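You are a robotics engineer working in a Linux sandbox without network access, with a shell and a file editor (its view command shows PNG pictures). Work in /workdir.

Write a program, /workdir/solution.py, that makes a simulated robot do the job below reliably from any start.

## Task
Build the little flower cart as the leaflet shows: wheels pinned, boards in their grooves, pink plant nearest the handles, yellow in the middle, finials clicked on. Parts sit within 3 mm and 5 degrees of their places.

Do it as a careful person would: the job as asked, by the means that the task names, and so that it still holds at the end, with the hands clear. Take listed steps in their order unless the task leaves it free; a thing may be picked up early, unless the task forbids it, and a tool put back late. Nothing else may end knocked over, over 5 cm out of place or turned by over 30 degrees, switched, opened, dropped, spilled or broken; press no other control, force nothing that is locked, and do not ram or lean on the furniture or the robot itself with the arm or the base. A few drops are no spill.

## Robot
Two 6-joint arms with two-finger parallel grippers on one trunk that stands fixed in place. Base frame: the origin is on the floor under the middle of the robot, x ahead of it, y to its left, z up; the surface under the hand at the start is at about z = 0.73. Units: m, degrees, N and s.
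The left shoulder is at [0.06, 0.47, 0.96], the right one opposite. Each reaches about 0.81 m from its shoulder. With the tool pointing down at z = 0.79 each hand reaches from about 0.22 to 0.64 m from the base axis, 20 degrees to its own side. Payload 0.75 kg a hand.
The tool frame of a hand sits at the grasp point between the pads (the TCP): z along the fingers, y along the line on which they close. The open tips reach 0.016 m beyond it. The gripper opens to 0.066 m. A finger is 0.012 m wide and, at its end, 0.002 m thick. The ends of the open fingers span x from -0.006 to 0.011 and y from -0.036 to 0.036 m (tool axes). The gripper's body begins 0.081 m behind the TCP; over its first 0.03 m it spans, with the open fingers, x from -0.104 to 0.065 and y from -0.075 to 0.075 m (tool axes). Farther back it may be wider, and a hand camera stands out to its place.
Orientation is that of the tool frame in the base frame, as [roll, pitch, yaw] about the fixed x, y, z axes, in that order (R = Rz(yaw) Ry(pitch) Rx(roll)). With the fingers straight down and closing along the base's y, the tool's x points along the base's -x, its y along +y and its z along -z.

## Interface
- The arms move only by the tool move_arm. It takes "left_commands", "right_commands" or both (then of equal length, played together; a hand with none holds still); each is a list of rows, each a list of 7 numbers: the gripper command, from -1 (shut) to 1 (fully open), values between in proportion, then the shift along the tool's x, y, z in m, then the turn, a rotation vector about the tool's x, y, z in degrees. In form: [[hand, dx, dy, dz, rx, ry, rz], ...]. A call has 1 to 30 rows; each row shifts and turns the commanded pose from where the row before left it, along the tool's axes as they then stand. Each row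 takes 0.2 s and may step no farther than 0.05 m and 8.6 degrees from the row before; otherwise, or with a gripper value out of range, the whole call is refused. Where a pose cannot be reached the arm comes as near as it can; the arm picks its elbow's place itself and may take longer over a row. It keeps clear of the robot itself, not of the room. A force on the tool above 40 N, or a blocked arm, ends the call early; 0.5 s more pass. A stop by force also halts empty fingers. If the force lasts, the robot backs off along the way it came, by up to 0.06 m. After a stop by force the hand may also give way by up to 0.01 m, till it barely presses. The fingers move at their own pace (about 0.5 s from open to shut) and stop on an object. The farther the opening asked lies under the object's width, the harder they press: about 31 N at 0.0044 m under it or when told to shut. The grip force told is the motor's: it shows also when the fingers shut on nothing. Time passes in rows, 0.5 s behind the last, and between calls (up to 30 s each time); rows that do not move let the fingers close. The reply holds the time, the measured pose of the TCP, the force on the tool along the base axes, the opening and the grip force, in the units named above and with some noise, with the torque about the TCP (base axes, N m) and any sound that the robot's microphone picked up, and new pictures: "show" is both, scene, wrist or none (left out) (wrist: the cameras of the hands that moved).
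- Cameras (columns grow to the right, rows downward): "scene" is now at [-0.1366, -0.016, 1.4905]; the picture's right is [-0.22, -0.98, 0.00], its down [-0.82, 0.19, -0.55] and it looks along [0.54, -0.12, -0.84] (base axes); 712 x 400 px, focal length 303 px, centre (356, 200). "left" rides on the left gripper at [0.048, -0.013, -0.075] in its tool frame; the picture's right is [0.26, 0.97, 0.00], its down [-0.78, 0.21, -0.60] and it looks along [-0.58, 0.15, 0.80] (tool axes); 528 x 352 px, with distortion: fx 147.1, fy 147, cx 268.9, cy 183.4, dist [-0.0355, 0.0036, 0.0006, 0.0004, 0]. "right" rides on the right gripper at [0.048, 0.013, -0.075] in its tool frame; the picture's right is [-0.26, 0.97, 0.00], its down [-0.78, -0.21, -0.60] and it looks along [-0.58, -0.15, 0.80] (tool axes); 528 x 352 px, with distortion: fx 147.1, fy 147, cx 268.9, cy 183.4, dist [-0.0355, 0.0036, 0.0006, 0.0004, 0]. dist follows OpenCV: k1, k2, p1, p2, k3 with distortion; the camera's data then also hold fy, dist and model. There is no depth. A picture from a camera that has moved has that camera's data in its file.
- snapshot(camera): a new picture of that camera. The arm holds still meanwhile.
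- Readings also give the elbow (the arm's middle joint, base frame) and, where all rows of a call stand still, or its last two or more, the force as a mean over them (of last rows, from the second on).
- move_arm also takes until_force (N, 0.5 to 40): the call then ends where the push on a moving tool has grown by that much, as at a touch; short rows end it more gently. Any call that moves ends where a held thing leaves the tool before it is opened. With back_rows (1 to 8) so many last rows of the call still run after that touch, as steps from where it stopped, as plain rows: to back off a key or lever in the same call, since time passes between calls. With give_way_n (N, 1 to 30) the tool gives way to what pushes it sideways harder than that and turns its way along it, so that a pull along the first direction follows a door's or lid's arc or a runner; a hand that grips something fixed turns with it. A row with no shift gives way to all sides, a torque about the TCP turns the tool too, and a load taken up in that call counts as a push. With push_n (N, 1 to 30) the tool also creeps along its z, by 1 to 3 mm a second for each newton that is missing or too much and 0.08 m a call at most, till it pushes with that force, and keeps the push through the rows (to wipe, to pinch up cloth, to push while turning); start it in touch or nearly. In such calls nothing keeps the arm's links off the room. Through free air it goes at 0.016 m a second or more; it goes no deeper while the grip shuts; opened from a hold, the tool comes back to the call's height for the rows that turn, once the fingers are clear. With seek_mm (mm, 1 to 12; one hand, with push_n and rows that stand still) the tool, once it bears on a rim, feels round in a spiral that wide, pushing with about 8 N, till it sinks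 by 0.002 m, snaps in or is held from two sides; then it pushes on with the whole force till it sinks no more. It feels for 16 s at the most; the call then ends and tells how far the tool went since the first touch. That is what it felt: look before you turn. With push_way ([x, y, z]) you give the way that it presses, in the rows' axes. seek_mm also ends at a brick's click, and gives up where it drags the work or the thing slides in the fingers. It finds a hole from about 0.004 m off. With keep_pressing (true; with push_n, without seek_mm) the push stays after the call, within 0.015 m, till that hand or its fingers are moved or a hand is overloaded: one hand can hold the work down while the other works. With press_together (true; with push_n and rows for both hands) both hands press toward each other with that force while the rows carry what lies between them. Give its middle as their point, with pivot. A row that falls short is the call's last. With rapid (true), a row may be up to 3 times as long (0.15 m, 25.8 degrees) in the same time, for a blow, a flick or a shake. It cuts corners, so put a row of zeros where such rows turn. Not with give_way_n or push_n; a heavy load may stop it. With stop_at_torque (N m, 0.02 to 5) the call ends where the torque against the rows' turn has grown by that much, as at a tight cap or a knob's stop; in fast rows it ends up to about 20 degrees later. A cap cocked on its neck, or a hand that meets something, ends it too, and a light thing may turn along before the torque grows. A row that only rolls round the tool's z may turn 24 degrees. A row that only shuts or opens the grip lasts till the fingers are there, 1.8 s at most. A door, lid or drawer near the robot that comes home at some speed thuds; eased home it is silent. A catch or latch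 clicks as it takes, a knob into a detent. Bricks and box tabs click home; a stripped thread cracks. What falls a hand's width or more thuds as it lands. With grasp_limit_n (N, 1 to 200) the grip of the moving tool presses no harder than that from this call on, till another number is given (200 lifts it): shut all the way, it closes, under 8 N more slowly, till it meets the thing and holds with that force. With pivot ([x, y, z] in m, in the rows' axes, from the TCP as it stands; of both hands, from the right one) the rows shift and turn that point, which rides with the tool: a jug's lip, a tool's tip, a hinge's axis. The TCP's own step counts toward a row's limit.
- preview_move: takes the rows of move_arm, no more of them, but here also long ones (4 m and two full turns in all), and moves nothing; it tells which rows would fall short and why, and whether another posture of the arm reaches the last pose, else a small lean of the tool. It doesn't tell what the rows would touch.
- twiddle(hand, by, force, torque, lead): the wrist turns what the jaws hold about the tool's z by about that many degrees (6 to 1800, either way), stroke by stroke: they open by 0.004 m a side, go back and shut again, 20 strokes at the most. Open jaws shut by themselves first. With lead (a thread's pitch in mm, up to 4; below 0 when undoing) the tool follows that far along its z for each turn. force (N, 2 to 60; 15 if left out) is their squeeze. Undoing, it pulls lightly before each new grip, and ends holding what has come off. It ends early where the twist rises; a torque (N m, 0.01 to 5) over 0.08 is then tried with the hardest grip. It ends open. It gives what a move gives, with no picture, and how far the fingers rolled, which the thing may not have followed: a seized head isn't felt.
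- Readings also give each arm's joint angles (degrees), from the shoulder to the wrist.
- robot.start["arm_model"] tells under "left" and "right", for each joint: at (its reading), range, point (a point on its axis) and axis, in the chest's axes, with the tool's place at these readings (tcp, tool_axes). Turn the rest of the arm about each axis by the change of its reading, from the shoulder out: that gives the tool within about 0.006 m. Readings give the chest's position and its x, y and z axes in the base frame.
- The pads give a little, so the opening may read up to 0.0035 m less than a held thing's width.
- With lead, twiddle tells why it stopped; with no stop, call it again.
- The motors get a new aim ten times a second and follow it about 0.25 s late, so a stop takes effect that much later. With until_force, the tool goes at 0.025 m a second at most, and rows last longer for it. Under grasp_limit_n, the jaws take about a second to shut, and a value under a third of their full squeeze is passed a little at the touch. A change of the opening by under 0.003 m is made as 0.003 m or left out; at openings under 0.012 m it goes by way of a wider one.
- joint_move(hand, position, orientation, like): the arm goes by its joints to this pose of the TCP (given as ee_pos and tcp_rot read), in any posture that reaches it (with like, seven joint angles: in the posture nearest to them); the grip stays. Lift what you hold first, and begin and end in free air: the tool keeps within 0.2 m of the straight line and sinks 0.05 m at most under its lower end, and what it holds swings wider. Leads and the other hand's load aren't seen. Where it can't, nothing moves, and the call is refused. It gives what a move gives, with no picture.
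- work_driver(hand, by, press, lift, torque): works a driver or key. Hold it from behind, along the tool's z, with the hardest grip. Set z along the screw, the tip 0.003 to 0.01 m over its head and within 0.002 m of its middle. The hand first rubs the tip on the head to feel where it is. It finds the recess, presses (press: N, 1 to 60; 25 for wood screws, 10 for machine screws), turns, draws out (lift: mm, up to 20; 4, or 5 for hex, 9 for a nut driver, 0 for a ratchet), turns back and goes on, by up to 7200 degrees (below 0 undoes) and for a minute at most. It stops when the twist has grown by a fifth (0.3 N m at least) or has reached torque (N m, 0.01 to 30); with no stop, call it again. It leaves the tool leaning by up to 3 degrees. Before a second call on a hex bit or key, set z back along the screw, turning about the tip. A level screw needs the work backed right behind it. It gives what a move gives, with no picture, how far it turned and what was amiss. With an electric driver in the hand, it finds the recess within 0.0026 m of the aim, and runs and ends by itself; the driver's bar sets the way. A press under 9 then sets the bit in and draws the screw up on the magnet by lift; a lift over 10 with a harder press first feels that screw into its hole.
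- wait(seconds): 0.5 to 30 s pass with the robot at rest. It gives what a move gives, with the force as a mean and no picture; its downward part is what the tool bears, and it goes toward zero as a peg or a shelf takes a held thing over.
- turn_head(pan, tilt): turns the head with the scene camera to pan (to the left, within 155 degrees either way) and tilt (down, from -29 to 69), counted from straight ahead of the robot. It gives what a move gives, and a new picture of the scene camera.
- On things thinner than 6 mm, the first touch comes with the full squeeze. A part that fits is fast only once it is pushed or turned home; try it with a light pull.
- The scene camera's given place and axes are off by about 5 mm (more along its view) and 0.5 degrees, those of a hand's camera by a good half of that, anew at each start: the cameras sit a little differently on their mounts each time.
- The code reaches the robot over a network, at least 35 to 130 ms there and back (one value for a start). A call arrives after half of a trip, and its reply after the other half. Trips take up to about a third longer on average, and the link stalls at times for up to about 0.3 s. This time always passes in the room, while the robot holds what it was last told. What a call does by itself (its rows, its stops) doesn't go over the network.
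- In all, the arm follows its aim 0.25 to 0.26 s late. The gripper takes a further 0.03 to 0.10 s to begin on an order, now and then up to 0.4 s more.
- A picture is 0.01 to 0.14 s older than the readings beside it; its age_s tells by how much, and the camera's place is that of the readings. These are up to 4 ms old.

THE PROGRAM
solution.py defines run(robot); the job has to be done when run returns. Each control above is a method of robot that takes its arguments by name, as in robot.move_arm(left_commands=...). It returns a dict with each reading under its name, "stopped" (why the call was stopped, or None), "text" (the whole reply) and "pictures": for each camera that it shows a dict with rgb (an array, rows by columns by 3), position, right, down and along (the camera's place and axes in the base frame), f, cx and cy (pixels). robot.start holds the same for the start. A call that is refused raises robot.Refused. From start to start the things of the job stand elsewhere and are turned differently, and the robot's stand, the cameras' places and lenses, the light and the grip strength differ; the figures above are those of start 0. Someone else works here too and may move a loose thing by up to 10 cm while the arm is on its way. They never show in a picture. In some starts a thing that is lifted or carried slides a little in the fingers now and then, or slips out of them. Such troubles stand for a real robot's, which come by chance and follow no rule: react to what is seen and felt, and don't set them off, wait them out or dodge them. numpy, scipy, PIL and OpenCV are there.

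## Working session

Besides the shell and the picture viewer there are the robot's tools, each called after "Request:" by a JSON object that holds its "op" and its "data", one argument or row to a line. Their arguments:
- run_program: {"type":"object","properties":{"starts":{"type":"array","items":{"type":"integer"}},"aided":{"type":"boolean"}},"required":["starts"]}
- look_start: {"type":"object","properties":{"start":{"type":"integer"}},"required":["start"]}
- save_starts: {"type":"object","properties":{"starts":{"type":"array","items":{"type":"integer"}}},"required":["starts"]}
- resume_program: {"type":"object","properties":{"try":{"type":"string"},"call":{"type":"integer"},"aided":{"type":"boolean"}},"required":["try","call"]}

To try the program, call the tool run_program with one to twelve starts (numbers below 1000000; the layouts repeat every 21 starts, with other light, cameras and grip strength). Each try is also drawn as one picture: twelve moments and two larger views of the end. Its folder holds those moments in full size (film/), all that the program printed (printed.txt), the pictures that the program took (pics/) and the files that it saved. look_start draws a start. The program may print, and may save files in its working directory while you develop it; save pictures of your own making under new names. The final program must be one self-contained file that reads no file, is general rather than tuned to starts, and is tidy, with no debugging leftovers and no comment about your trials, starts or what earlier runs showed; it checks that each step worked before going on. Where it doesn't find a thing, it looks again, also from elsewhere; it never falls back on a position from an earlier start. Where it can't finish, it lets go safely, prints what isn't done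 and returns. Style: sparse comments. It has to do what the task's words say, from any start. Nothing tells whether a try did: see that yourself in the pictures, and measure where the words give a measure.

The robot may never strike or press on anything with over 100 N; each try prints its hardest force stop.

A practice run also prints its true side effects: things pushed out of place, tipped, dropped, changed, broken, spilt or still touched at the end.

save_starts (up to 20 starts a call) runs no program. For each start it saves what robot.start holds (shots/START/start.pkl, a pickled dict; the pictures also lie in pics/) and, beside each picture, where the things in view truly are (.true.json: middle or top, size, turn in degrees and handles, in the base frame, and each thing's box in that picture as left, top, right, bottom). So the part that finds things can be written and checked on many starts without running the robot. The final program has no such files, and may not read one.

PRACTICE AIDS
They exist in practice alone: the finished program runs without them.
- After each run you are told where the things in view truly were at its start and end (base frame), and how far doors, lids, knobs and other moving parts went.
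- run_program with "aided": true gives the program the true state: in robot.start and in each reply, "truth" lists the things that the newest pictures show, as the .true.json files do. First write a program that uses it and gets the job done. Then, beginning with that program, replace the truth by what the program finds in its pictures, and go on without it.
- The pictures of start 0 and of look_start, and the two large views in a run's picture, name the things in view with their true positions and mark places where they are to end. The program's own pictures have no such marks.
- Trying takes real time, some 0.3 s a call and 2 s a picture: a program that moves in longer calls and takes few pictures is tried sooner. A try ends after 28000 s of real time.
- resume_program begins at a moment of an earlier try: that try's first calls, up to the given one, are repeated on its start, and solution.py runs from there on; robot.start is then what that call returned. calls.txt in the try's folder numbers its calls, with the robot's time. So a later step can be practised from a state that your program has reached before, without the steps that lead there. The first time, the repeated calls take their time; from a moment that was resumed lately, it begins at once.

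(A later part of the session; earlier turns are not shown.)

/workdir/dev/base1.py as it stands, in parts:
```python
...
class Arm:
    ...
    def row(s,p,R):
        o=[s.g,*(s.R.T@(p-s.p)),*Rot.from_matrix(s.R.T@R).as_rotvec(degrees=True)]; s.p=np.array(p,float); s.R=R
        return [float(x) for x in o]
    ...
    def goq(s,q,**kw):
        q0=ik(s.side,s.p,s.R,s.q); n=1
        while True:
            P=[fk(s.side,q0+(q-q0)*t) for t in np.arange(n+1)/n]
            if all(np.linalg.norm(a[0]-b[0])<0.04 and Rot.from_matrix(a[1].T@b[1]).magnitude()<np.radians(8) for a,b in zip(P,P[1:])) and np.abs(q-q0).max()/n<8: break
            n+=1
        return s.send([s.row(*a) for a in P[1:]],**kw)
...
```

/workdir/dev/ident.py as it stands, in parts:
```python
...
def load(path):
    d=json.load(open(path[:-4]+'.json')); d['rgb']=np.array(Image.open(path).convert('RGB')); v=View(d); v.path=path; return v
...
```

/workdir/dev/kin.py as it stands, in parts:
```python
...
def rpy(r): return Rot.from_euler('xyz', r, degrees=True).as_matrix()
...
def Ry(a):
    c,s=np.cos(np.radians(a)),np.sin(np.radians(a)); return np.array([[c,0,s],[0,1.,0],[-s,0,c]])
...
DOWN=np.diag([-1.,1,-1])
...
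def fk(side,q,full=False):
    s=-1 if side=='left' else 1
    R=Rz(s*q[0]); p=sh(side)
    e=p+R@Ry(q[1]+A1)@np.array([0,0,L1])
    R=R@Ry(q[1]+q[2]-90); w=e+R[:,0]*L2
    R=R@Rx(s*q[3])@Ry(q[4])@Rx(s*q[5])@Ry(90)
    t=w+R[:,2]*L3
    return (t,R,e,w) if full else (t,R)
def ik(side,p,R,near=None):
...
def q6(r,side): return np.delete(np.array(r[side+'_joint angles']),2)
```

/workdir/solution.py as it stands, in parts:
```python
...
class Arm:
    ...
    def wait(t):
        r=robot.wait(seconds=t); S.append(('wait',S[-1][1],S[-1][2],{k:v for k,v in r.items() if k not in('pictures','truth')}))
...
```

```bash
cd /workdir; cat > dev/t5.py <<'E'
import pickle
exec(open('/workdir/dev/kin.py').read())
np.set_printoptions(precision=2,suppress=True,linewidth=220,formatter={'float':lambda x:f'{x:5.1f}'})
S=pickle.load(open('/workdir/runs/006_start0/servo.pkl','rb'))
for i,(k,ql,qr,r) in enumerate(S[:40]):
    if i%40==0: q0=ql; print(ql)
    o=[]
    for side,q in(('left',ql),('right',qr)):
        p,R=fk(side,q); pq,Rq=fk(side,q6(r,side)); Rr=rpy(r[side+'_tcp_rot'])
        o+=[q6(r,side)-q,(np.array(r[side+'_ee_pos'])-p)*1000,(np.array(r[side+'_ee_pos'])-pq)*1000,Rot.from_matrix(Rr@Rq.T).as_rotvec(degrees=True)]
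    print(k[0],f"{(ql-q0)[0]:4.1f}",*o)
E
python dev/t5.py; python - <<'E'
import pickle
L=pickle.load(open('/workdir/runs/006_start0/log.pkl','rb'))
s=[l for l in L if l[0]=='snap']
for l in s[:12:2]:
    p=l[3]['pictures'][l[1]]; print(l[2][l[1]+'_ee_pos'],l[2][l[1]+'_tcp_rot'],l[2][l[1]+'_joint angles'],p['position'],p['along'],p['right'])
E
```

```text
[ 26.8  17.0  94.8  -0.8  48.2   2.3]
m  0.0 [ -0.1   1.2  -0.3   0.9   0.3  -0.6] [ -1.1  -1.3  -8.2] [ -0.4  -0.1   0.4] [ -0.1  -0.1   0.0] [ -0.0  -0.3   0.2   0.1   0.7   0.0] [ -3.4  -1.2   0.9] [ -0.5   0.1   0.1] [  0.1  -0.1  -0.0]
w  0.0 [ -0.1   1.1  -0.3   0.9   0.2  -0.6] [ -1.2  -1.3  -8.1] [ -0.8   0.1  -0.5] [  0.0   0.1   0.0] [ -0.0  -0.3   0.2   0.1   0.7   0.0] [ -3.2  -1.1   1.0] [ -0.3   0.2   0.2] [  0.1  -0.1  -0.0]
w  0.0 [ -0.1   1.0  -0.2   1.0   0.2  -0.6] [ -1.1  -1.2  -7.4] [ -0.2   0.2  -0.1] [  0.1  -0.0  -0.0] [ -0.0  -0.3   0.1   0.1   0.6   0.0] [ -2.5  -1.0   1.4] [ -0.3  -0.1  -0.1] [  0.1   0.0  -0.1]
w  0.0 [ -0.1   0.8  -0.1   1.0   0.1  -0.6] [ -1.4  -1.0  -6.2] [ -0.4   0.4  -0.1] [ -0.0  -0.0   0.1] [ -0.0  -0.2  -0.0   0.1   0.5   0.0] [ -1.7  -0.9   1.1] [ -0.3  -0.4  -0.3] [  0.1   0.0  -0.1]
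m  0.4 [ -0.3   0.4  -0.4   0.7   0.0  -0.9] [  1.7  -0.1  -0.6] [ -0.4   0.1   0.1] [ -0.0  -0.0   0.1] [ -0.1  -0.4  -0.1  -0.1   0.0  -0.2] [  0.8  -1.2   4.2] [ -0.5  -0.5  -0.1] [  0.0   0.0  -0.1]
m  0.8 [ -0.2  -0.0  -0.2   0.5  -0.2  -0.4] [  1.6  -0.5   2.0] [ -0.1  -0.0   0.3] [ -0.1  -0.1   0.0] [ -0.2  -0.4  -0.2   0.1   0.1  -0.4] [  1.5  -0.6   4.9] [ -0.1   0.2   0.1] [ -0.0  -0.1   0.1]
m  1.2 [ -0.3  -0.3  -0.5   0.6  -0.2  -0.7] [  3.1  -0.9   5.9] [ -0.6  -0.1  -0.1] [ -0.0   0.0  -0.0] [ -0.2  -0.3  -0.5   0.1   0.0  -0.6] [  3.1  -0.4   5.3] [ -0.2  -0.5  -0.4] [ -0.0   0.1  -0.1]
m  1.6 [ -0.1  -0.2  -0.5   0.3  -0.1  -0.5] [  2.7  -1.5   5.7] [ -0.2  -0.0   0.8] [ -0.1  -0.1   0.0] [ -0.1  -0.4  -0.3   0.0  -0.1  -0.1] [  2.2  -0.2   5.3] [ -0.3  -0.5  -0.1] [ -0.0  -0.0  -0.0]
m  2.0 [ -0.4  -0.3  -0.7   0.8   0.0  -0.9] [  3.8  -1.0   6.6] [ -0.6   0.0  -0.2] [  0.0   0.0   0.1] [ -0.2  -0.1  -0.7   0.0   0.3  -0.2] [  3.0   0.1   4.9] [ -0.5   0.1   0.1] [  0.0  -0.0  -0.1]
m  2.4 [ -0.2  -0.3  -0.7   0.3   0.0  -0.5] [  3.9  -1.1   6.2] [ -0.4   0.2  -0.5] [ -0.0   0.0  -0.1] [ -0.3   0.2  -0.9   0.2   0.3  -0.5] [  4.3   0.2   3.7] [ -0.1   0.0   0.3] [ -0.0  -0.1   0.1]
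m  2.5 [ -0.3  -0.3  -0.5   0.6  -0.1  -0.6] [  3.3  -1.0   5.8] [ -0.3   0.0   0.2] [  0.0  -0.0  -0.0] [ -0.2   0.1  -0.7   0.1   0.2  -0.6] [  3.3  -0.0   3.1] [ -0.2  -0.4  -0.0] [ -0.0   0.0  -0.1]
m  2.6 [ -0.2  -0.2  -0.5   0.4   0.0  -0.5] [  2.6  -0.9   4.5] [ -0.5   0.1  -0.2] [ -0.1   0.0   0.0] [ -0.2  -0.0  -0.6   0.3   0.0  -0.6] [  3.2   0.4   3.5] [ -0.3  -0.5  -0.1] [  0.0  -0.0  -0.0]
m  2.7 [ -0.3  -0.1  -0.6   0.7   0.0  -0.6] [  3.1  -1.1   4.7] [ -0.4   0.2   0.3] [ -0.1  -0.0   0.0] [ -0.1  -0.0  -0.7   0.1   0.2  -0.4] [  2.8   1.1   4.2] [ -0.5  -0.1   0.3] [  0.1   0.0  -0.1]
m  2.8 [ -0.3  -0.2  -0.6   0.6   0.0  -0.6] [  3.7  -1.5   5.5] [ -0.1  -0.4   0.3] [ -0.1  -0.0   0.1] [ -0.2  -0.1  -0.8   0.0   0.5  -0.4] [  3.0  -0.1   5.2] [ -0.6  -0.2   0.2] [  0.1   0.0  -0.0]
w  2.8 [ -0.2  -0.2  -0.6   0.6   0.0  -0.4] [  2.8  -1.8   4.9] [ -0.6   0.1  -0.3] [  0.0   0.0   0.0] [ -0.2  -0.0  -0.8   0.0   0.5  -0.4] [  2.9  -0.0   4.5] [ -0.6  -0.1   0.3] [  0.1   0.0  -0.0]
w  2.8 [ -0.1  -0.1  -0.5   0.6   0.1  -0.4] [  2.4  -1.8   4.1] [  0.3   0.3   0.4] [ -0.1  -0.1   0.0] [ -0.2  -0.0  -0.7   0.0   0.5  -0.4] [  2.5   0.1   3.7] [ -0.4   0.3   0.1] [  0.0  -0.0  -0.0]
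m  2.4 [  0.1   0.3  -0.1   0.8   0.5  -0.6] [ -3.1  -1.8  -1.7] [ -0.4   0.1   0.2] [ -0.0   0.0   0.1] [  0.2   0.4  -0.4   0.3   0.8   0.0] [ -2.4   1.0  -1.8] [ -0.5  -0.7  -0.5] [ -0.1   0.1  -0.1]
m  2.0 [ -0.0   0.7   0.1   1.0   0.4  -0.6] [ -3.7  -0.9  -6.0] [ -0.1   0.2   0.2] [ -0.0   0.0   0.1] [  0.2   0.9  -0.2   0.2   0.8   0.1] [ -3.5   0.2  -6.2] [ -0.3  -0.5   0.4] [  0.1  -0.0  -0.1]
m  1.6 [  0.1   1.1   0.1   0.6   0.5  -0.3] [ -4.8  -0.8  -9.5] [ -0.7  -0.3   0.3] [  0.0  -0.0  -0.0] [  0.1   1.2   0.1   0.3   0.5   0.1] [ -4.2  -0.3 -10.9] [ -0.3  -0.0  -0.3] [ -0.1  -0.0   0.0]
m  1.2 [  0.1   1.3   0.1   0.7   0.3  -0.2] [ -4.3  -0.7 -11.7] [ -0.6   0.3  -0.3] [ -0.0   0.0   0.1] [ -0.1   1.4  -0.1   0.4   0.7  -0.4] [ -3.5  -1.3 -11.3] [ -0.7   0.0   0.2] [ -0.0  -0.1   0.0]
w  1.2 [  0.1   1.2   0.1   0.6   0.3  -0.2] [ -3.5  -1.0 -10.1] [ -0.0  -0.2   0.5] [ -0.1  -0.0  -0.0] [ -0.1   1.3  -0.1   0.4   0.6  -0.4] [ -2.8  -1.1 -10.5] [ -0.4   0.0   0.1] [ -0.0  -0.1   0.0]
w  1.2 [  0.1   1.1  -0.0   0.6   0.2  -0.2] [ -2.8  -1.2  -8.7] [ -0.2   0.1   0.4] [ -0.1  -0.0  -0.0] [ -0.1   1.2  -0.2   0.3   0.6  -0.4] [ -2.2  -0.9  -8.8] [ -0.5   0.1   0.4] [  0.0  -0.0  -0.0]
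m  0.8 [ -0.1   1.2   0.3   0.9   0.3  -0.3] [ -4.2   0.6 -11.9] [ -0.3   0.3  -0.1] [  0.0   0.0  -0.0] [  0.1   1.5  -0.1   0.5   0.5  -0.1] [ -3.1   0.3 -12.0] [  0.0  -0.5   0.3] [  0.0  -0.0  -0.1]
m  0.4 [ -0.2   1.2   0.4   1.2   0.3  -0.9] [ -4.5   0.3 -12.1] [ -0.3  -0.3   0.4] [ -0.0  -0.1  -0.0] [  0.2   1.4   0.1   0.2   0.4   0.2] [ -3.5  -0.0 -12.1] [  0.0  -0.6   0.5] [  0.1  -0.1  -0.0]
m  0.0 [ -0.1   1.1   0.5   1.3   0.4  -0.8] [ -5.1   0.3 -12.3] [  0.2   0.4   0.3] [ -0.0  -0.0   0.1] [ -0.0   1.6  -0.2   0.4   0.6  -0.4] [ -2.6   0.1 -12.7] [ -0.4   0.1   0.2] [  0.1   0.0  -0.1]
m -0.4 [  0.1   1.2   0.2   0.8   0.4  -0.5] [ -4.1  -1.0 -11.6] [ -0.1   0.2   0.2] [ -0.0  -0.1   0.1] [  0.1   1.2   0.2   0.2   0.3  -0.1] [ -2.9   0.1 -11.2] [  0.1   0.1   0.4] [  0.1  -0.1   0.0]
m -0.8 [ -0.1   1.3   0.3   1.2   0.3  -0.7] [ -3.6  -0.3 -13.3] [  0.1   0.3  -0.0] [  0.0   0.0   0.1] [ -0.0   1.4  -0.0   0.6   0.6  -0.2] [ -3.3   0.3 -12.6] [ -0.3   0.1   0.1] [  0.0  -0.1  -0.0]
m -0.9 [ -0.1   1.3   0.3   1.3   0.4  -0.7] [ -4.5  -0.6 -12.9] [ -0.4   0.1   0.5] [ -0.1  -0.1   0.0] [  0.1   1.4  -0.2   0.4   0.7  -0.1] [ -2.8   0.8 -11.9] [ -0.4  -0.0  -0.3] [ -0.0   0.0  -0.0]
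m -1.0 [ -0.0   1.3   0.1   0.8   0.5  -0.6] [ -3.6  -0.4 -12.8] [ -0.5   0.3  -0.4] [ -0.0   0.0   0.1] [  0.2   1.5  -0.2   0.3   0.7   0.0] [ -2.7   1.2 -12.1] [ -0.1  -0.2   0.4] [  0.0  -0.1   0.0]
m -1.1 [  0.1   1.4   0.2   0.9   0.4  -0.5] [ -4.0  -1.1 -13.3] [ -0.1   0.5   0.4] [ -0.0   0.0   0.1] [ -0.0   1.4  -0.2   0.5   0.4  -0.4] [ -1.7   0.5 -10.9] [ -0.5  -0.2   0.4] [ -0.0   0.0  -0.1]
m -1.2 [ -0.1   1.4  -0.1   1.0   0.5  -0.7] [ -2.6  -0.9 -11.7] [ -0.6  -0.1   0.4] [ -0.1  -0.1  -0.0] [  0.1   1.3  -0.1   0.3   0.3  -0.3] [ -1.9   0.7 -10.6] [ -0.5  -0.4   0.3] [ -0.0   0.0   0.0]
w -1.2 [ -0.1   1.1  -0.0   0.9   0.2  -0.7] [ -1.6  -0.8  -9.4] [ -0.2   0.0   0.3] [ -0.1  -0.1   0.1] [  0.1   1.2  -0.1   0.3   0.3  -0.3] [ -1.7   0.7 -10.1] [ -0.3  -0.4  -0.1] [ -0.0   0.0   0.0]
w -1.2 [ -0.1   1.0  -0.0   0.9   0.2  -0.7] [ -1.7  -0.9  -8.3] [ -0.3  -0.1   0.5] [ -0.1  -0.1   0.1] [  0.1   1.1  -0.1   0.2   0.3  -0.3] [ -1.2   0.8  -9.0] [  0.0  -0.1   0.2] [  0.1  -0.0  -0.0]
m  2.0 [ -0.1  -0.6  -0.3   0.4  -0.2  -0.3] [  2.3  -1.5   7.4] [ -0.3   0.1   0.2] [ -0.0  -0.0  -0.0] [ -0.2  -0.4  -0.2   0.0  -0.2  -0.7] [  2.2  -0.6   5.1] [ -0.6  -0.2   0.2] [ -0.1  -0.0   0.0]
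w  2.0 [ -0.1  -0.6  -0.2   0.4  -0.2  -0.3] [  1.7  -1.0   6.3] [ -0.4   0.4  -0.3] [ -0.0   0.1   0.1] [ -0.2  -0.3  -0.1   0.1  -0.1  -0.4] [  1.4  -0.3   4.0] [ -0.4   0.3   0.6] [  0.0  -0.1  -0.0]
w  2.0 [ -0.1  -0.5  -0.1   0.4  -0.1  -0.2] [  1.2  -1.0   5.4] [ -0.0  -0.1   0.3] [ -0.1  -0.0   0.1] [ -0.2  -0.3  -0.1   0.1  -0.1  -0.4] [  1.2  -0.6   3.2] [ -0.6   0.0  -0.2] [ -0.0  -0.0  -0.0]
m -1.2 [ -0.0   1.2  -0.0   1.2   0.9  -0.4] [ -4.4  -1.1 -10.9] [ -0.2   0.2   0.6] [ -0.1  -0.1   0.0] [  0.1   1.4  -0.0   0.5   0.6  -0.3] [ -2.9   0.6 -11.9] [  0.1  -0.3   0.9] [  0.1  -0.2  -0.0]
m  2.0 [  0.3  -0.5  -0.7   0.1   0.1   0.1] [  1.8  -4.3   8.6] [ -0.5   0.1   0.3] [ -0.0  -0.0  -0.0] [ -0.2  -0.3  -0.7  -0.1   0.1  -0.4] [  4.1  -0.1   6.2] [ -0.3  -0.3  -0.4] [  0.0   0.0  -0.1]
w  2.0 [  0.3  -0.4  -0.6   0.6   0.2  -0.1] [  0.8  -4.9   7.0] [ -0.0   0.2   0.1] [ -0.0  -0.1   0.1] [ -0.2  -0.1  -0.6   0.0   0.3  -0.4] [  2.8  -0.6   4.7] [ -0.3  -0.4   0.5] [  0.0  -0.1  -0.1]
w  2.0 [  0.3  -0.4  -0.5   0.6   0.3  -0.1] [ -0.2  -4.8   6.1] [ -0.2  -0.1  -0.1] [ -0.1  -0.1   0.1] [ -0.2  -0.1  -0.5   0.0   0.3  -0.4] [  2.5  -0.7   3.9] [ -0.1  -0.2   0.2] [ -0.0  -0.0  -0.1]
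[0.2994, 0.5462, 0.8992] [-178.9, -24.7, 179.4] [-13.8, 5.3, 0.0, 119.8, -5.0, 79.3, -12.2] [0.2873 0.5343 0.9867] [ 0.1892  0.1369 -0.9724] [-0.2301  0.9688  0.0918]
[0.2994, 0.5468, 0.8995] [-178.8, -24.7, 179.2] [-13.9, 5.3, 0.0, 119.7, -5.0, 79.3, -12.4] [0.2874 0.5351 0.9867] [ 0.1891  0.1351 -0.9726] [-0.2286  0.9694  0.0903]
[0.2996, 0.5467, 0.8997] [-178.7, -24.7, 179.2] [-13.9, 5.4, 0.0, 119.7, -4.9, 79.4, -12.5] [0.2876 0.5352 0.9869] [ 0.1892  0.1339 -0.9727] [-0.2283  0.9695  0.0891]
[0.2997, 0.5468, 0.8997] [-178.6, -24.7, 179.3] [-14.0, 5.4, 0.0, 119.6, -4.8, 79.4, -12.5] [0.2878 0.5351 0.9869] [ 0.1891  0.1331 -0.9729] [-0.2301  0.9692  0.0878]
[0.2997, 0.5469, 0.8997] [-178.7, -24.7, 179.4] [-14.0, 5.4, 0.0, 119.6, -4.9, 79.4, -12.4] [0.2878 0.5351 0.9869] [ 0.1888  0.1346 -0.9727] [-0.2312  0.9688  0.0891]
[0.2998, 0.5468, 0.8996] [-178.6, -24.7, 179.3] [-14.0, 5.4, 0.0, 119.6, -4.8, 79.4, -12.5] [0.2879 0.5351 0.9868] [ 0.1888  0.1334 -0.9729] [-0.2304  0.9691  0.0882]
```

```bash
cd /workdir; cat dev/kin.py dev/base1.py > solution.py; cat >> solution.py <<'E'
def run(robot):
    L=Arm(robot,'left'); R=Arm(robot,'right'); S=[]
    M=np.diag([1.,-1,1])
    def both(tag,d,rot=(0,0,0),n=1,still=0,**kw):
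        rows={}
        for A,m in((L,np.eye(3)),(R,M)):
            p0,R0=A.p,A.R
            rows[A.side+'_commands']=[A.row(p0+m@np.array(d)*0.001*t,R0@Rot.from_rotvec(np.array(rot)*t,degrees=True).as_matrix()) for t in np.arange(1,n+1)/n]+[[1.0]+[0.0]*6]*still
        r=robot.move_arm(**rows,**kw); S.append((tag,(L.p,L.R),(R.p,R.R),{k:v for k,v in r.items() if k not in('pictures','truth')})); return r
    pl,Rl=np.array((0.52,0.47,1.05)),Ry(-20)@DOWN
    L.goq(ik('left',pl,Rl)); R.goq(ik('right',M@pl,Rl))
    both('pre',(0,0,-20),n=4)
    for i in range(8): both('tiny',(0,0,-0.05))
    for i in range(8): both('0.3',(0,0,-0.3))
    for i in range(10): both('1',(0,0,-1))
    for i in range(10): both('1x5',(0,0,-1),n=5)
    for i in range(10): both('1+still',(0,0,-1),still=3)
    for i in range(10): both('5',(0,0,-5))
    for i in range(10): both('5x10',(0,0,-5),n=10)
    for i in range(8): both('2uf',(0,0,-2),n=2,until_force=20)
    for i in range(8): both('roll',(0,0,0),(0,0,2))
    for i in range(12): both('y0.5',(0,0.5,0))
    for i in range(12): both('y-0.5',(0,-0.5,0))
    pickle.dump(S,open('servo.pkl','wb'))
E
```

```text
(no output)
```

Request:
{"op": "run_program", "data": {
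  "starts": [1],
  "aided": true
}}

```text
start 1: the program ran to its end; ended at 123 s after 109 calls; force stops 0; side effects: none; picture: runs/007_start1/film.png
truly, at the start (base frame, m): cart chassis middle [0.512, 0.028, 0.777], turned -90.0 degrees; side board middle [0.473, 0.294, 0.755], turned -88.0 degrees; side board middle [0.523, 0.296, 0.755], turned -88.0 degrees; tail board middle [0.573, 0.298, 0.755], turned -88.0 degrees; cart wheel middle [0.606, -0.206, 0.782], turned -112.0 degrees; canopy pole middle [0.565, -0.308, 0.813], turned -112.0 degrees; cart wheel middle [0.662, -0.229, 0.782], turned -112.0 degrees; canopy pole middle [0.62, -0.331, 0.813], turned -112.0 degrees; striped canopy middle [0.67, 0.185, 0.754], turned -90.0 degrees; pink potted plant middle [0.362, -0.104, 0.766], turned 44.0 degrees; yellow potted plant middle [0.32, -0.336, 0.766], turned 90.0 degrees; purple potted plant middle [0.324, -0.193, 0.766], turned -1.0 degrees; ball finial middle [0.388, 0.384, 0.739], turned 123.0 degrees
truly, at the end (base frame, m): cart chassis middle [0.512, 0.028, 0.777], turned -90.0 degrees; side board middle [0.473, 0.294, 0.755], turned -88.0 degrees; side board middle [0.523, 0.296, 0.755], turned -88.0 degrees; tail board middle [0.573, 0.298, 0.755], turned -88.0 degrees; cart wheel middle [0.606, -0.206, 0.782], turned -112.0 degrees; linch pin middle [0.583, -0.262, 0.756], turned -112.0 degrees; canopy pole middle [0.565, -0.308, 0.813], turned -112.0 degrees; cart wheel middle [0.662, -0.229, 0.782], turned -112.0 degrees; linch pin middle [0.639, -0.284, 0.756], turned -112.0 degrees; canopy pole middle [0.62, -0.331, 0.813], turned -112.0 degrees; striped canopy middle [0.67, 0.185, 0.754], turned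 -90.0 degrees; pink potted plant middle [0.362, -0.104, 0.766], turned 44.0 degrees; yellow potted plant middle [0.32, -0.336, 0.766], turned 90.0 degrees; purple potted plant middle [0.324, -0.193, 0.766], turned -1.0 degrees; ball finial middle [0.388, 0.384, 0.739], turned 123.0 degrees; column sleeve middle [0.545, -0.435, 0.757], turned -90.0 degrees
left cmd [0.52 0.47 1.05] err [ 2.   4.8 -6.9] [-1.   1.3  0.3] F [10.3, 0.4, 2.3] J [-1.1  7.6 85.7  1.3 68.1 -1. ] None
right cmd [ 0.52 -0.47  1.05] err [-0.7 -0.8 -3.6] [ 0.9  0.7 -0.4] F [5.8, -0.3, 3.0] J [-0.5  6.6 86.6  1.1 67.6 -0.3] None
```

```bash
cd /workdir; cat > dev/t5.py <<'E'
import pickle
exec(open('/workdir/dev/kin.py').read())
np.set_printoptions(precision=2,suppress=True,linewidth=220,formatter={'float':lambda x:f'{x:5.1f}'})
S=pickle.load(open('/workdir/runs/007_start1/servo.pkl','rb'))
G={}
for tag,l,rr,r in S:
    o=[]
    for side,(p,R) in(('left',l),('right',rr)):
        o+=[*((np.array(r[side+'_ee_pos'])-p)*1000),*Rot.from_matrix(rpy(r[side+'_tcp_rot'])@R.T).as_rotvec(degrees=True)]
    G.setdefault(tag,[]).append(o+[r['time']])
for t,v in G.items():
    v=np.array(v)
    if len(v)>1: print(t,'dt',np.diff(v[:,-1]).mean().round(2),'mean',v[:,:12].mean(0),'\n      sd',' '.join(f'{x:.2f}' for x in np.diff(v[:,:12],axis=0).std(0)/1.41))
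for t in('tiny','0.3','1','y0.5','y-0.5'): print(t); print(np.array(G[t])[:,:12])
E
python dev/t5.py
```

```text
tiny dt 0.77 mean [ -0.1   1.1  -7.4  -1.0   1.0  -0.1  -0.0  -0.4   0.6   0.9   0.0  -0.2] 
      sd 0.04 0.03 0.03 0.00 0.02 0.00 0.14 0.04 0.07 0.02 0.02 0.01
0.3 dt 0.77 mean [ -0.4   0.4  -6.6  -1.1   0.8  -0.0  -0.1   0.3   0.3   0.8   0.1  -0.1] 
      sd 0.10 0.27 0.19 0.02 0.04 0.02 0.06 0.22 0.14 0.00 0.02 0.02
1 dt 0.78 mean [ -0.4  -0.1  -4.1  -1.1   0.5  -0.0   0.1   0.5   1.7   0.8   0.1  -0.1] 
      sd 0.13 0.06 0.38 0.00 0.05 0.00 0.18 0.12 0.44 0.00 0.06 0.00
1x5 dt 1.58 mean [ -1.7  -0.2  -3.0  -1.1   0.4  -0.0  -0.3   0.9   0.7   0.8   0.1  -0.1] 
      sd 0.20 0.07 0.46 0.00 0.06 0.00 0.31 0.14 0.55 0.00 0.07 0.00
1+still dt 1.37 mean [ -2.0  -0.5  -0.5  -1.1   0.0   0.0  -0.6   1.1   1.4   0.8   0.0  -0.2] 
      sd 0.21 0.23 0.29 0.00 0.03 0.03 0.23 0.05 0.42 0.00 0.06 0.04
5 dt 0.77 mean [ -1.2  -1.0   1.8  -1.0  -0.0   0.0  -0.8   1.2   2.1   0.8  -0.1  -0.2] 
      sd 0.25 0.12 0.42 0.03 0.03 0.01 0.38 0.08 0.49 0.00 0.00 0.00
5x10 dt 2.57 mean [ -2.2  -1.5  -1.1  -0.9   0.0   0.0  -1.0   2.0  -0.2   0.8  -0.1  -0.1] 
      sd 0.26 0.13 0.61 0.04 0.05 0.03 0.55 0.18 0.51 0.02 0.06 0.01
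2uf dt 0.97 mean [ -2.6  -2.5  -1.6  -0.9   0.0  -0.0  -0.8   3.0  -1.6   0.8  -0.1  -0.1] 
      sd 0.48 0.07 0.32 0.04 0.08 0.02 0.30 0.13 0.42 0.00 0.07 0.00
roll dt 0.83 mean [ -3.3  -3.2  -3.5  -1.0   0.2   0.2  -0.9   3.5  -2.8   0.8  -0.0   0.4] 
      sd 0.58 0.25 0.38 0.08 0.22 0.18 0.25 0.19 0.15 0.04 0.06 0.24
y0.5 dt 0.78 mean [ -3.5  -3.6  -5.2  -0.8   0.2   0.1  -1.6   4.2  -4.3   0.7   0.1   0.2] 
      sd 0.05 0.40 0.08 0.03 0.02 0.03 0.05 0.36 0.08 0.02 0.02 0.04
y-0.5 dt 0.76 mean [ -3.5  -2.3  -5.6  -0.8   0.2   0.1  -2.4   2.3  -5.2   0.8   0.2   0.1] 
      sd 0.07 0.42 0.10 0.02 0.01 0.02 0.04 0.28 0.05 0.02 0.02 0.01
tiny
[[  0.1   1.2  -7.6  -1.0   1.1  -0.1   0.0  -0.4   1.1   0.9  -0.0  -0.2]
 [  0.0   1.2  -7.6  -1.0   1.1  -0.1  -0.1  -0.4   1.0   0.9  -0.0  -0.2]
 [  0.0   1.1  -7.5  -1.0   1.1  -0.1   0.2  -0.4   0.9   0.9  -0.0  -0.2]
 [ -0.1   1.1  -7.5  -1.0   1.1  -0.1   0.1  -0.4   0.7   0.9  -0.0  -0.2]
 [ -0.2   1.1  -7.3  -1.0   1.0  -0.1   0.1  -0.4   0.7   0.9   0.1  -0.2]
 [ -0.2   1.1  -7.3  -1.0   1.0  -0.1   0.1  -0.3   0.5   0.8   0.1  -0.2]
 [ -0.3   1.1  -7.2  -1.0   1.0  -0.1  -0.3  -0.4   0.2   0.8   0.1  -0.2]
 [ -0.3   1.0  -7.1  -1.0   1.0  -0.1  -0.3  -0.4   0.1   0.8   0.1  -0.2]]
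0.3
[[ -0.2   1.0  -6.8  -1.0   1.0  -0.1  -0.3  -0.4   0.3   0.8   0.1  -0.2]
 [ -0.3   1.0  -6.5  -1.0   1.0  -0.1  -0.3  -0.4   0.4   0.8   0.1  -0.2]
 [ -0.2   1.0  -6.8  -1.0   0.9  -0.1  -0.2  -0.3   0.1   0.8   0.1  -0.2]
 [ -0.4   1.0  -6.7  -1.0   0.9  -0.1   0.0   0.6   0.3   0.8   0.1  -0.1]
 [ -0.6  -0.1  -7.0  -1.1   0.8  -0.0   0.0   0.6   0.5   0.8   0.1  -0.1]
 [ -0.6  -0.1  -6.7  -1.1   0.8  -0.0  -0.1   0.7   0.2   0.8   0.1  -0.1]
 [ -0.4  -0.2  -6.3  -1.1   0.7  -0.0  -0.1   0.7   0.3   0.8   0.1  -0.1]
 [ -0.5  -0.2  -6.1  -1.1   0.7  -0.0  -0.1   0.7   0.4   0.8   0.2  -0.1]]
1
[[ -0.2  -0.2  -5.8  -1.1   0.7  -0.0   0.0   0.5   0.8   0.8   0.1  -0.1]
 [ -0.2  -0.2  -5.1  -1.1   0.6  -0.0  -0.1   0.5   1.3   0.8   0.2  -0.1]
 [ -0.6   0.0  -5.0  -1.1   0.6  -0.0   0.3   0.5   2.3   0.8   0.1  -0.1]
 [ -0.7   0.0  -5.8  -1.1   0.7  -0.0   0.4   0.3   2.1   0.8  -0.0  -0.1]
 [ -0.5   0.0  -4.8  -1.1   0.6  -0.0   0.5   0.5   2.3   0.8  -0.0  -0.1]
 [ -0.3   0.0  -4.0  -1.1   0.5  -0.0   0.4   0.4   2.6   0.8  -0.0  -0.1]
 [ -0.4  -0.1  -3.6  -1.1   0.4  -0.0  -0.2   0.7   1.4   0.8   0.1  -0.1]
 [ -0.4  -0.1  -2.9  -1.1   0.4  -0.0  -0.1   0.5   1.3   0.8  -0.0  -0.1]
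 [ -0.4  -0.1  -2.1  -1.1   0.4  -0.0  -0.2   0.7   1.1   0.8  -0.0  -0.1]
 [ -0.2  -0.2  -2.1  -1.1   0.3  -0.0  -0.2   0.7   1.9   0.8   0.1  -0.1]]
y0.5
[[ -3.3  -3.6  -4.6  -1.0   0.2   0.2  -1.3   3.5  -3.7   0.8   0.1   0.3]
 [ -3.4  -4.1  -4.7  -1.0   0.2   0.2  -1.4   3.9  -3.9   0.8   0.1   0.3]
 [ -3.4  -4.6  -4.8  -1.0   0.2   0.2  -1.5   4.4  -4.0   0.8   0.1   0.3]
 [ -3.4  -4.0  -5.0  -0.9   0.2   0.2  -1.5   4.9  -4.1   0.8   0.1   0.3]
 [ -3.5  -3.9  -5.1  -0.9   0.2   0.1  -1.4   4.1  -4.1   0.8   0.1   0.1]
 [ -3.6  -3.2  -5.1  -0.8   0.2   0.1  -1.5   4.3  -4.2   0.8   0.1   0.1]
 [ -3.6  -3.6  -5.1  -0.8   0.2  -0.0  -1.7   4.3  -4.5   0.7   0.1   0.1]
 [ -3.5  -2.9  -5.5  -0.8   0.2  -0.0  -1.7   3.3  -4.3   0.7   0.1   0.1]
 [ -3.5  -3.4  -5.5  -0.8   0.2  -0.0  -1.7   3.8  -4.4   0.7   0.2   0.1]
 [ -3.5  -3.9  -5.5  -0.8   0.2  -0.0  -1.8   4.0  -4.5   0.7   0.2   0.1]
 [ -3.4  -3.0  -5.5  -0.8   0.2  -0.0  -1.9   4.5  -4.6   0.7   0.2   0.1]
 [ -3.4  -3.5  -5.5  -0.8   0.2  -0.0  -2.0   4.9  -4.7   0.7   0.2   0.1]]
y-0.5
[[ -3.4  -3.0  -5.5  -0.8   0.2  -0.0  -2.1   4.4  -4.8   0.7   0.2   0.1]
 [ -3.5  -2.5  -5.6  -0.8   0.2   0.1  -2.2   3.9  -4.9   0.7   0.2   0.1]
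 [ -3.5  -2.0  -5.6  -0.8   0.2   0.1  -2.2   3.3  -5.0   0.7   0.2   0.1]
 [ -3.4  -1.5  -5.6  -0.8   0.2   0.1  -2.3   2.8  -5.1   0.7   0.2   0.1]
 [ -3.4  -0.9  -5.6  -0.8   0.2   0.1  -2.3   2.3  -5.1   0.7   0.2   0.1]
 [ -3.5  -1.7  -5.7  -0.8   0.2   0.2  -2.4   1.9  -5.2   0.8   0.3   0.1]
 [ -3.7  -2.0  -5.7  -0.8   0.2   0.2  -2.5   1.4  -5.2   0.8   0.3   0.1]
 [ -3.7  -3.0  -5.4  -0.8   0.2   0.2  -2.5   2.2  -5.2   0.8   0.3   0.0]
 [ -3.7  -2.5  -5.4  -0.8   0.2   0.2  -2.5   1.7  -5.3   0.8   0.3   0.0]
 [ -3.5  -3.2  -5.7  -0.8   0.2   0.2  -2.6   1.6  -5.3   0.8   0.3   0.0]
 [ -3.5  -2.8  -5.7  -0.8   0.2   0.2  -2.6   1.1  -5.3   0.8   0.3   0.0]
 [ -3.5  -2.3  -5.8  -0.8   0.2   0.2  -2.7   1.1  -5.5   0.8   0.3   0.0]]
```

```bash
cd /workdir; cat > dev/t5.py <<'E'
import pickle
import matplotlib; matplotlib.use('Agg'); import matplotlib.pyplot as plt
E
python dev/t5.py; cat > dev/t5.py <<'E'
import pickle
exec(open('/workdir/dev/kin.py').read())
np.set_printoptions(precision=2,suppress=True,linewidth=220,formatter={'float':lambda x:f'{x:5.2f}'})
S=pickle.load(open('/workdir/runs/007_start1/servo.pkl','rb'))
for i,(tag,l,rr,r) in enumerate(S):
    o=[]
    for side,(p,R) in(('left',l),('right',rr)):
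        q=ik(side,p,R); qr=ik(side,np.array(r[side+'_ee_pos']),rpy(r[side+'_tcp_rot']))
        o+=[q6(r,side)-q,np.array(r[side+'_ft_force']).round(0).astype(int)]
    if i%3==0: print(f"{tag:8s}{r['time']:5.0f}",*o)
print(S[0][3]['text'][:200]); print(open('/workdir/runs/007_start1/calls.txt').read()[:600])
E
python dev/t5.py
```

```text
pre         7 [-0.70  0.90  0.07  1.40  0.23 -1.00] [9 1 2] [-0.50  0.10 -0.33  1.10  0.23 -0.50] [ 1 -1  3]
tiny       10 [-0.70  0.89  0.04  1.40  0.16 -1.00] [ 9 -1  1] [-0.50  0.09 -0.26  1.10  0.26 -0.50] [0 0 3]
tiny       12 [-0.70  0.79  0.12  1.40  0.19 -1.00] [8 0 1] [-0.50  0.09 -0.28  1.00  0.29 -0.50] [0 0 2]
0.3        14 [-0.70  0.78  0.15  1.40  0.16 -1.00] [8 0 2] [-0.50  0.18 -0.25  1.00  0.36 -0.50] [-1 -1  3]
0.3        17 [-0.70  0.66  0.21  1.40  0.03 -1.00] [7 1 2] [-0.30  0.16 -0.29  1.00  0.33 -0.40] [-2  0  2]
0.3        19 [-0.50  0.64  0.26  1.40 -0.10 -0.80] [7 1 2] [-0.30  0.14 -0.24  1.00  0.30 -0.40] [1 1 3]
1          21 [-0.50  0.59  0.09  1.40  0.02 -0.80] [6 0 3] [-0.30  0.19 -0.51  1.00  0.52 -0.40] [-2 -1  2]
1          24 [-0.50  0.41  0.21  1.40 -0.02 -0.80] [5 1 2] [-0.30  0.11 -0.59  1.00  0.48 -0.40] [3 0 3]
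1          26 [-0.50  0.33  0.04  1.40  0.03 -0.80] [5 0 2] [-0.30  0.03 -0.36  1.00  0.33 -0.40] [2 0 3]
1x5        29 [-0.50  0.25  0.27  1.40 -0.02 -0.80] [4 0 2] [-0.30  0.05 -0.43  1.00  0.48 -0.40] [0 0 2]
1x5        34 [-0.50  0.15  0.41  1.40  0.03 -0.80] [5 0 2] [-0.20  0.15 -0.39  1.00  0.43 -0.30] [1 0 2]
1x5        38 [-0.50  0.06  0.56  1.40 -0.12 -0.80] [5 1 2] [-0.20  0.06 -0.14  1.00  0.28 -0.30] [ 3 -1  4]
1x5        43 [-0.50 -0.05  0.41  1.40 -0.07 -0.80] [-1  0  2] [-0.20  0.05 -0.09  1.00  0.23 -0.30] [3 0 2]
1+still    47 [-0.50 -0.15  0.37  1.40 -0.12 -0.80] [1 0 3] [-0.20 -0.05 -0.13  1.00  0.28 -0.30] [0 1 4]
1+still    51 [-0.50 -0.26  0.54  1.40 -0.17 -0.80] [1 1 3] [-0.20 -0.06 -0.26  1.00  0.23 -0.30] [ 2 -1  4]
1+still    55 [-0.40 -0.28  0.21  1.40  0.07 -0.80] [-1  1  4] [-0.20 -0.18 -0.09  1.00  0.27 -0.30] [0 0 3]
5          58 [-0.40 -0.26  0.09  1.40  0.07 -0.80] [1 0 3] [-0.20 -0.16 -0.41  1.00  0.47 -0.30] [0 0 3]
5          61 [-0.30 -0.22  0.14  1.30  0.18 -0.70] [1 0 4] [-0.20 -0.02 -0.26  1.00  0.18 -0.30] [0 0 3]
5          63 [-0.30 -0.20 -0.26  1.30  0.46 -0.80] [1 0 3] [-0.20 -0.40  0.14  1.00  0.26 -0.30] [0 1 3]
5x10       67 [-0.30 -0.11  0.28  1.30 -0.07 -0.80] [ 1 -1  3] [-0.10 -0.21 -0.22  1.00  0.33 -0.40] [1 0 4]
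5x10       75 [-0.20 -0.23  0.46  1.30 -0.22 -0.90] [1 1 4] [-0.10 -0.23  0.36  1.00 -0.12 -0.40] [2 0 4]
5x10       82 [-0.20 -0.18  0.58  1.30 -0.30 -0.90] [ 1 -1  3] [ 0.00 -0.08  0.38  1.00 -0.40 -0.40] [0 0 4]
5x10       90 [-0.20 -0.04  0.83  1.40 -0.69 -1.00] [0 0 3] [ 0.00  0.06  0.53  1.10 -0.69 -0.40] [0 1 3]
2uf        93 [-0.10 -0.12  0.58  1.40 -0.46 -1.00] [1 0 4] [ 0.10  0.08  0.38  1.10 -0.56 -0.40] [2 1 4]
2uf        96 [ 0.00 -0.31  0.74  1.40 -0.43 -0.90] [1 1 4] [ 0.10  0.09  0.14  1.10 -0.33 -0.40] [1 0 4]
roll       99 [ 0.00 -0.12  0.56  1.50 -0.45 -1.00] [1 0 3] [ 0.10  0.18  0.26  1.40 -0.55 -1.40] [2 0 3]
roll      101 [ 0.00 -0.02  0.76  1.30 -0.55 -0.80] [-2  0  3] [ 0.10  0.28  0.26  1.20 -0.35 -0.50] [-4  0  1]
roll      104 [ 0.00  0.08  0.86  1.50 -0.45 -0.60] [-6  0  1] [ 0.00  0.28  0.36  1.50 -0.55 -1.60] [1 0 2]
y0.5      106 [ 0.15  0.08  0.96  1.32 -0.85 -0.30] [-1  0  1] [ 0.15  0.28  0.46  1.32 -0.65 -0.90] [ 1 -1  1]
y0.5      108 [ 0.17  0.18  0.96  1.19 -0.85 -0.39] [2 0 1] [ 0.17  0.28  0.46  1.19 -0.65 -0.59] [0 0 2]
y0.5      111 [ 0.09  0.18  0.97  1.17 -0.85 -0.69] [-2  0  0] [ 0.09  0.28  0.47  1.17 -0.65 -0.69] [1 0 1]
y0.5      113 [ 0.10  0.18  0.97  1.14 -0.85 -0.58] [-1  0  1] [ 0.30  0.28  0.57  1.04 -0.65 -0.48] [2 0 1]
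y-0.5     116 [ 0.03  0.18  0.87  1.18 -0.85 -0.68] [-4 -1  0] [ 0.13  0.28  0.57  1.18 -0.65 -0.68] [1 0 2]
y-0.5     118 [-0.29  0.18  0.87  1.31 -0.75 -0.99] [-1  0  1] [-0.09  0.28  0.57  1.31 -0.65 -0.99] [0 0 0]
y-0.5     120 [-0.01  0.18  0.86  1.23 -0.75 -0.59] [-2  0  0] [-0.11  0.28  0.66  1.33 -0.65 -0.99] [ 0 -1  1]
y-0.5     122 [-0.03  0.18  0.86  1.26 -0.75 -0.60] [0 0 2] [-0.23  0.38  0.66  1.46 -0.65 -1.20] [ 0 -1  0]
time: 7.3
left_ee_pos: [0.5202, 0.4712, 1.0223]
left_tcp_rot: [-178.9, 18.9, -179.6]
left_ft_force: [9.3, 1.3, 1.9]
left_wrist_torque: [-0.01, 0.2, -0.05]
left_finger_gap: 0.0661
left_finger_force: 0.
1 3.2 s move_arm
2 5.9 s move_arm
3 7.3 s move_arm
4 8.1 s move_arm
5 8.9 s move_arm
6 9.6 s move_arm
7 10.4 s move_arm
8 11.2 s move_arm
9 11.9 s move_arm
10 12.7 s move_arm
11 13.5 s move_arm
12 14.2 s move_arm
13 15.0 s move_arm
14 15.8 s move_arm
15 16.6 s move_arm
16 17.3 s move_arm
17 18.1 s move_arm
18 18.9 s move_arm
19 19.6 s move_arm
20 20.4 s move_arm
21 21.2 s move_arm
22 22.0 s move_arm
23 22.7 s move_arm
24 23.5 s move_arm
25 24.3 s move_arm
26 25.0 s move_arm
27 25.8 s move_arm
28 26.6 s move_arm
29 27.4 s move_arm
30 28.9 s move_arm
31 30.5 s move_arm
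32 32.1 s move_arm
33 33.7Traceback (most recent call last):
  File "/workdir/dev/t5.py", line 2, in <module>
    import matplotlib; matplotlib.use('Agg'); import matplotlib.pyplot as plt
    ^^^^^^^^^^^^^^^^^
ModuleNotFoundError: No module named 'matplotlib'
```

```bash
cd /workdir; cat dev/kin.py dev/base1.py > solution.py; cat >> solution.py <<'E'
def run(robot):
    L=Arm(robot,'left'); R=Arm(robot,'right'); S=[]
    M=np.diag([1.,-1,1])
    pl,Rl=np.array((0.56,0.47,0.95)),Ry(-10)@DOWN
    Q=[ik('left',pl,Rl),ik('right',M@pl,Rl)]
    def both(tag,dl,dr,n=1,**kw):
        rows={}
        for k,(A,d) in enumerate(((L,dl),(R,dr))):
            rows[A.side+'_commands']=[A.row(*fk(A.side,Q[k]+d*t)) for t in np.arange(1,n+1)/n]; Q[k]=Q[k]+d
        r=robot.move_arm(**rows,**kw); S.append((tag,Q[0],Q[1],{k:v for k,v in r.items() if k not in('pictures','truth')})); return r
    L.goq(Q[0]); R.goq(Q[1]); I=np.eye(6)
    robot.wait(seconds=30)
    for a,b,st in((0,4,(0.025,0.05)),(1,3,(0.05,0.05)),(2,0,(0.05,0.1))):
        for i in range(34): both(f'{a}{b}',I[a]*st[0],I[b]*st[1])
        for i in range(16): both(f'{a}{b}',-I[a]*st[0]*2,-I[b]*st[1]*2)
        robot.wait(seconds=20)
    pickle.dump(S,open('servo.pkl','wb'))
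E
cat > dev/t5.py <<'E'
import pickle,sys
exec(open('/workdir/dev/kin.py').read())
S=pickle.load(open(sys.argv[1]+'/servo.pkl','rb'))
for t in('04','13','20'):
    G=[s for s in S if s[0]==t]
    for k,side in enumerate(('left','right')):
        j=int(t[k]); q=G[0][1+k]; d=np.eye(6)[j]*0.01; v=(fk(side,q+d)[0]-fk(side,q)[0])/0.01
        P=np.array([g[3][side+'_ee_pos'] for g in G]); P-=P[0]; a=P@v/(v@v); n=np.linalg.norm(v)*1000
        print(side,'joint',j,'mm/deg',round(n,1),'\n cmd ',' '.join(f'{(g[1+k][j]-q[j])*n:.1f}' for g in G),'\n got ',' '.join(f'{x*n:.1f}' for x in a),'\n off ',' '.join(f'{x*1000:.1f}' for x in np.linalg.norm(P-a[:,None]*v,axis=1)[::2]))
E
```

```text
(no output)
```

Request:
{"op": "run_program", "data": {
  "starts": [2],
  "aided": true
}}

```text
start 2: the program ran to its end; ended at 224 s after 156 calls; force stops 0; side effects: none; picture: runs/008_start2/film.png
truly, at the start (base frame, m): cart chassis middle [0.48, 0.059, 0.777], turned -83.0 degrees; side board middle [0.376, 0.36, 0.755], turned -99.0 degrees; side board middle [0.425, 0.353, 0.755], turned -99.0 degrees; tail board middle [0.475, 0.346, 0.755], turned -99.0 degrees; cart wheel middle [0.564, -0.249, 0.782], turned -86.0 degrees; canopy pole middle [0.572, -0.358, 0.813], turned -86.0 degrees; cart wheel middle [0.624, -0.245, 0.782], turned -86.0 degrees; canopy pole middle [0.631, -0.354, 0.813], turned -86.0 degrees; striped canopy middle [0.67, 0.185, 0.754], turned -90.0 degrees; pink potted plant middle [0.411, -0.171, 0.766], turned 176.0 degrees; yellow potted plant middle [0.44, -0.373, 0.766], turned 97.0 degrees; purple potted plant middle [0.228, -0.233, 0.766], turned -97.0 degrees; wheel rack middle [0.597, -0.292, 0.743],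 turned -86.0 degrees; board rack middle [0.425, 0.353, 0.739], turned -99.0 degrees
truly, at the end (base frame, m): cart chassis middle [0.48, 0.059, 0.777], turned -83.0 degrees; side board middle [0.376, 0.36, 0.755], turned -99.0 degrees; side board middle [0.425, 0.353, 0.755], turned -99.0 degrees; tail board middle [0.475, 0.346, 0.755], turned -99.0 degrees; cart wheel middle [0.564, -0.249, 0.782], turned -86.0 degrees; linch pin middle [0.568, -0.309, 0.756], turned -86.0 degrees; canopy pole middle [0.572, -0.358, 0.813], turned -86.0 degrees; cart wheel middle [0.624, -0.245, 0.782], turned -86.0 degrees; linch pin middle [0.628, -0.305, 0.756], turned -86.0 degrees; canopy pole middle [0.631, -0.354, 0.813], turned -86.0 degrees; striped canopy middle [0.67, 0.185, 0.754], turned -90.0 degrees; pink potted plant middle [0.411, -0.171, 0.766], turned 176.0 degrees; yellow potted plant middle [0.44, -0.373, 0.766], turned 97.0 degrees; purple potted plant middle [0.228, -0.233, 0.766], turned -97.0 degrees; column sleeve middle [0.545, -0.435, 0.757], turned -90.0 degrees; rosebud ring middle [0.615, -0.55, 0.742], turned -90.0 degrees
left cmd [0.56 0.47 0.95] err [-1.9 -0.6  2.3] [-1.2  0.1  0.3] F [0.8, 0.7, 3.1] J [-0.4 22.7 79.7  1.3 67.7 -0.4] None
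right cmd [ 0.56 -0.47  0.95] err [-0.1 -0.5  1.4] [ 0.9  0.1 -0.1] F [1.9, 0.0, 3.1] J [-0.4 23.1 79.3  1.  67.7 -0.5] None
```

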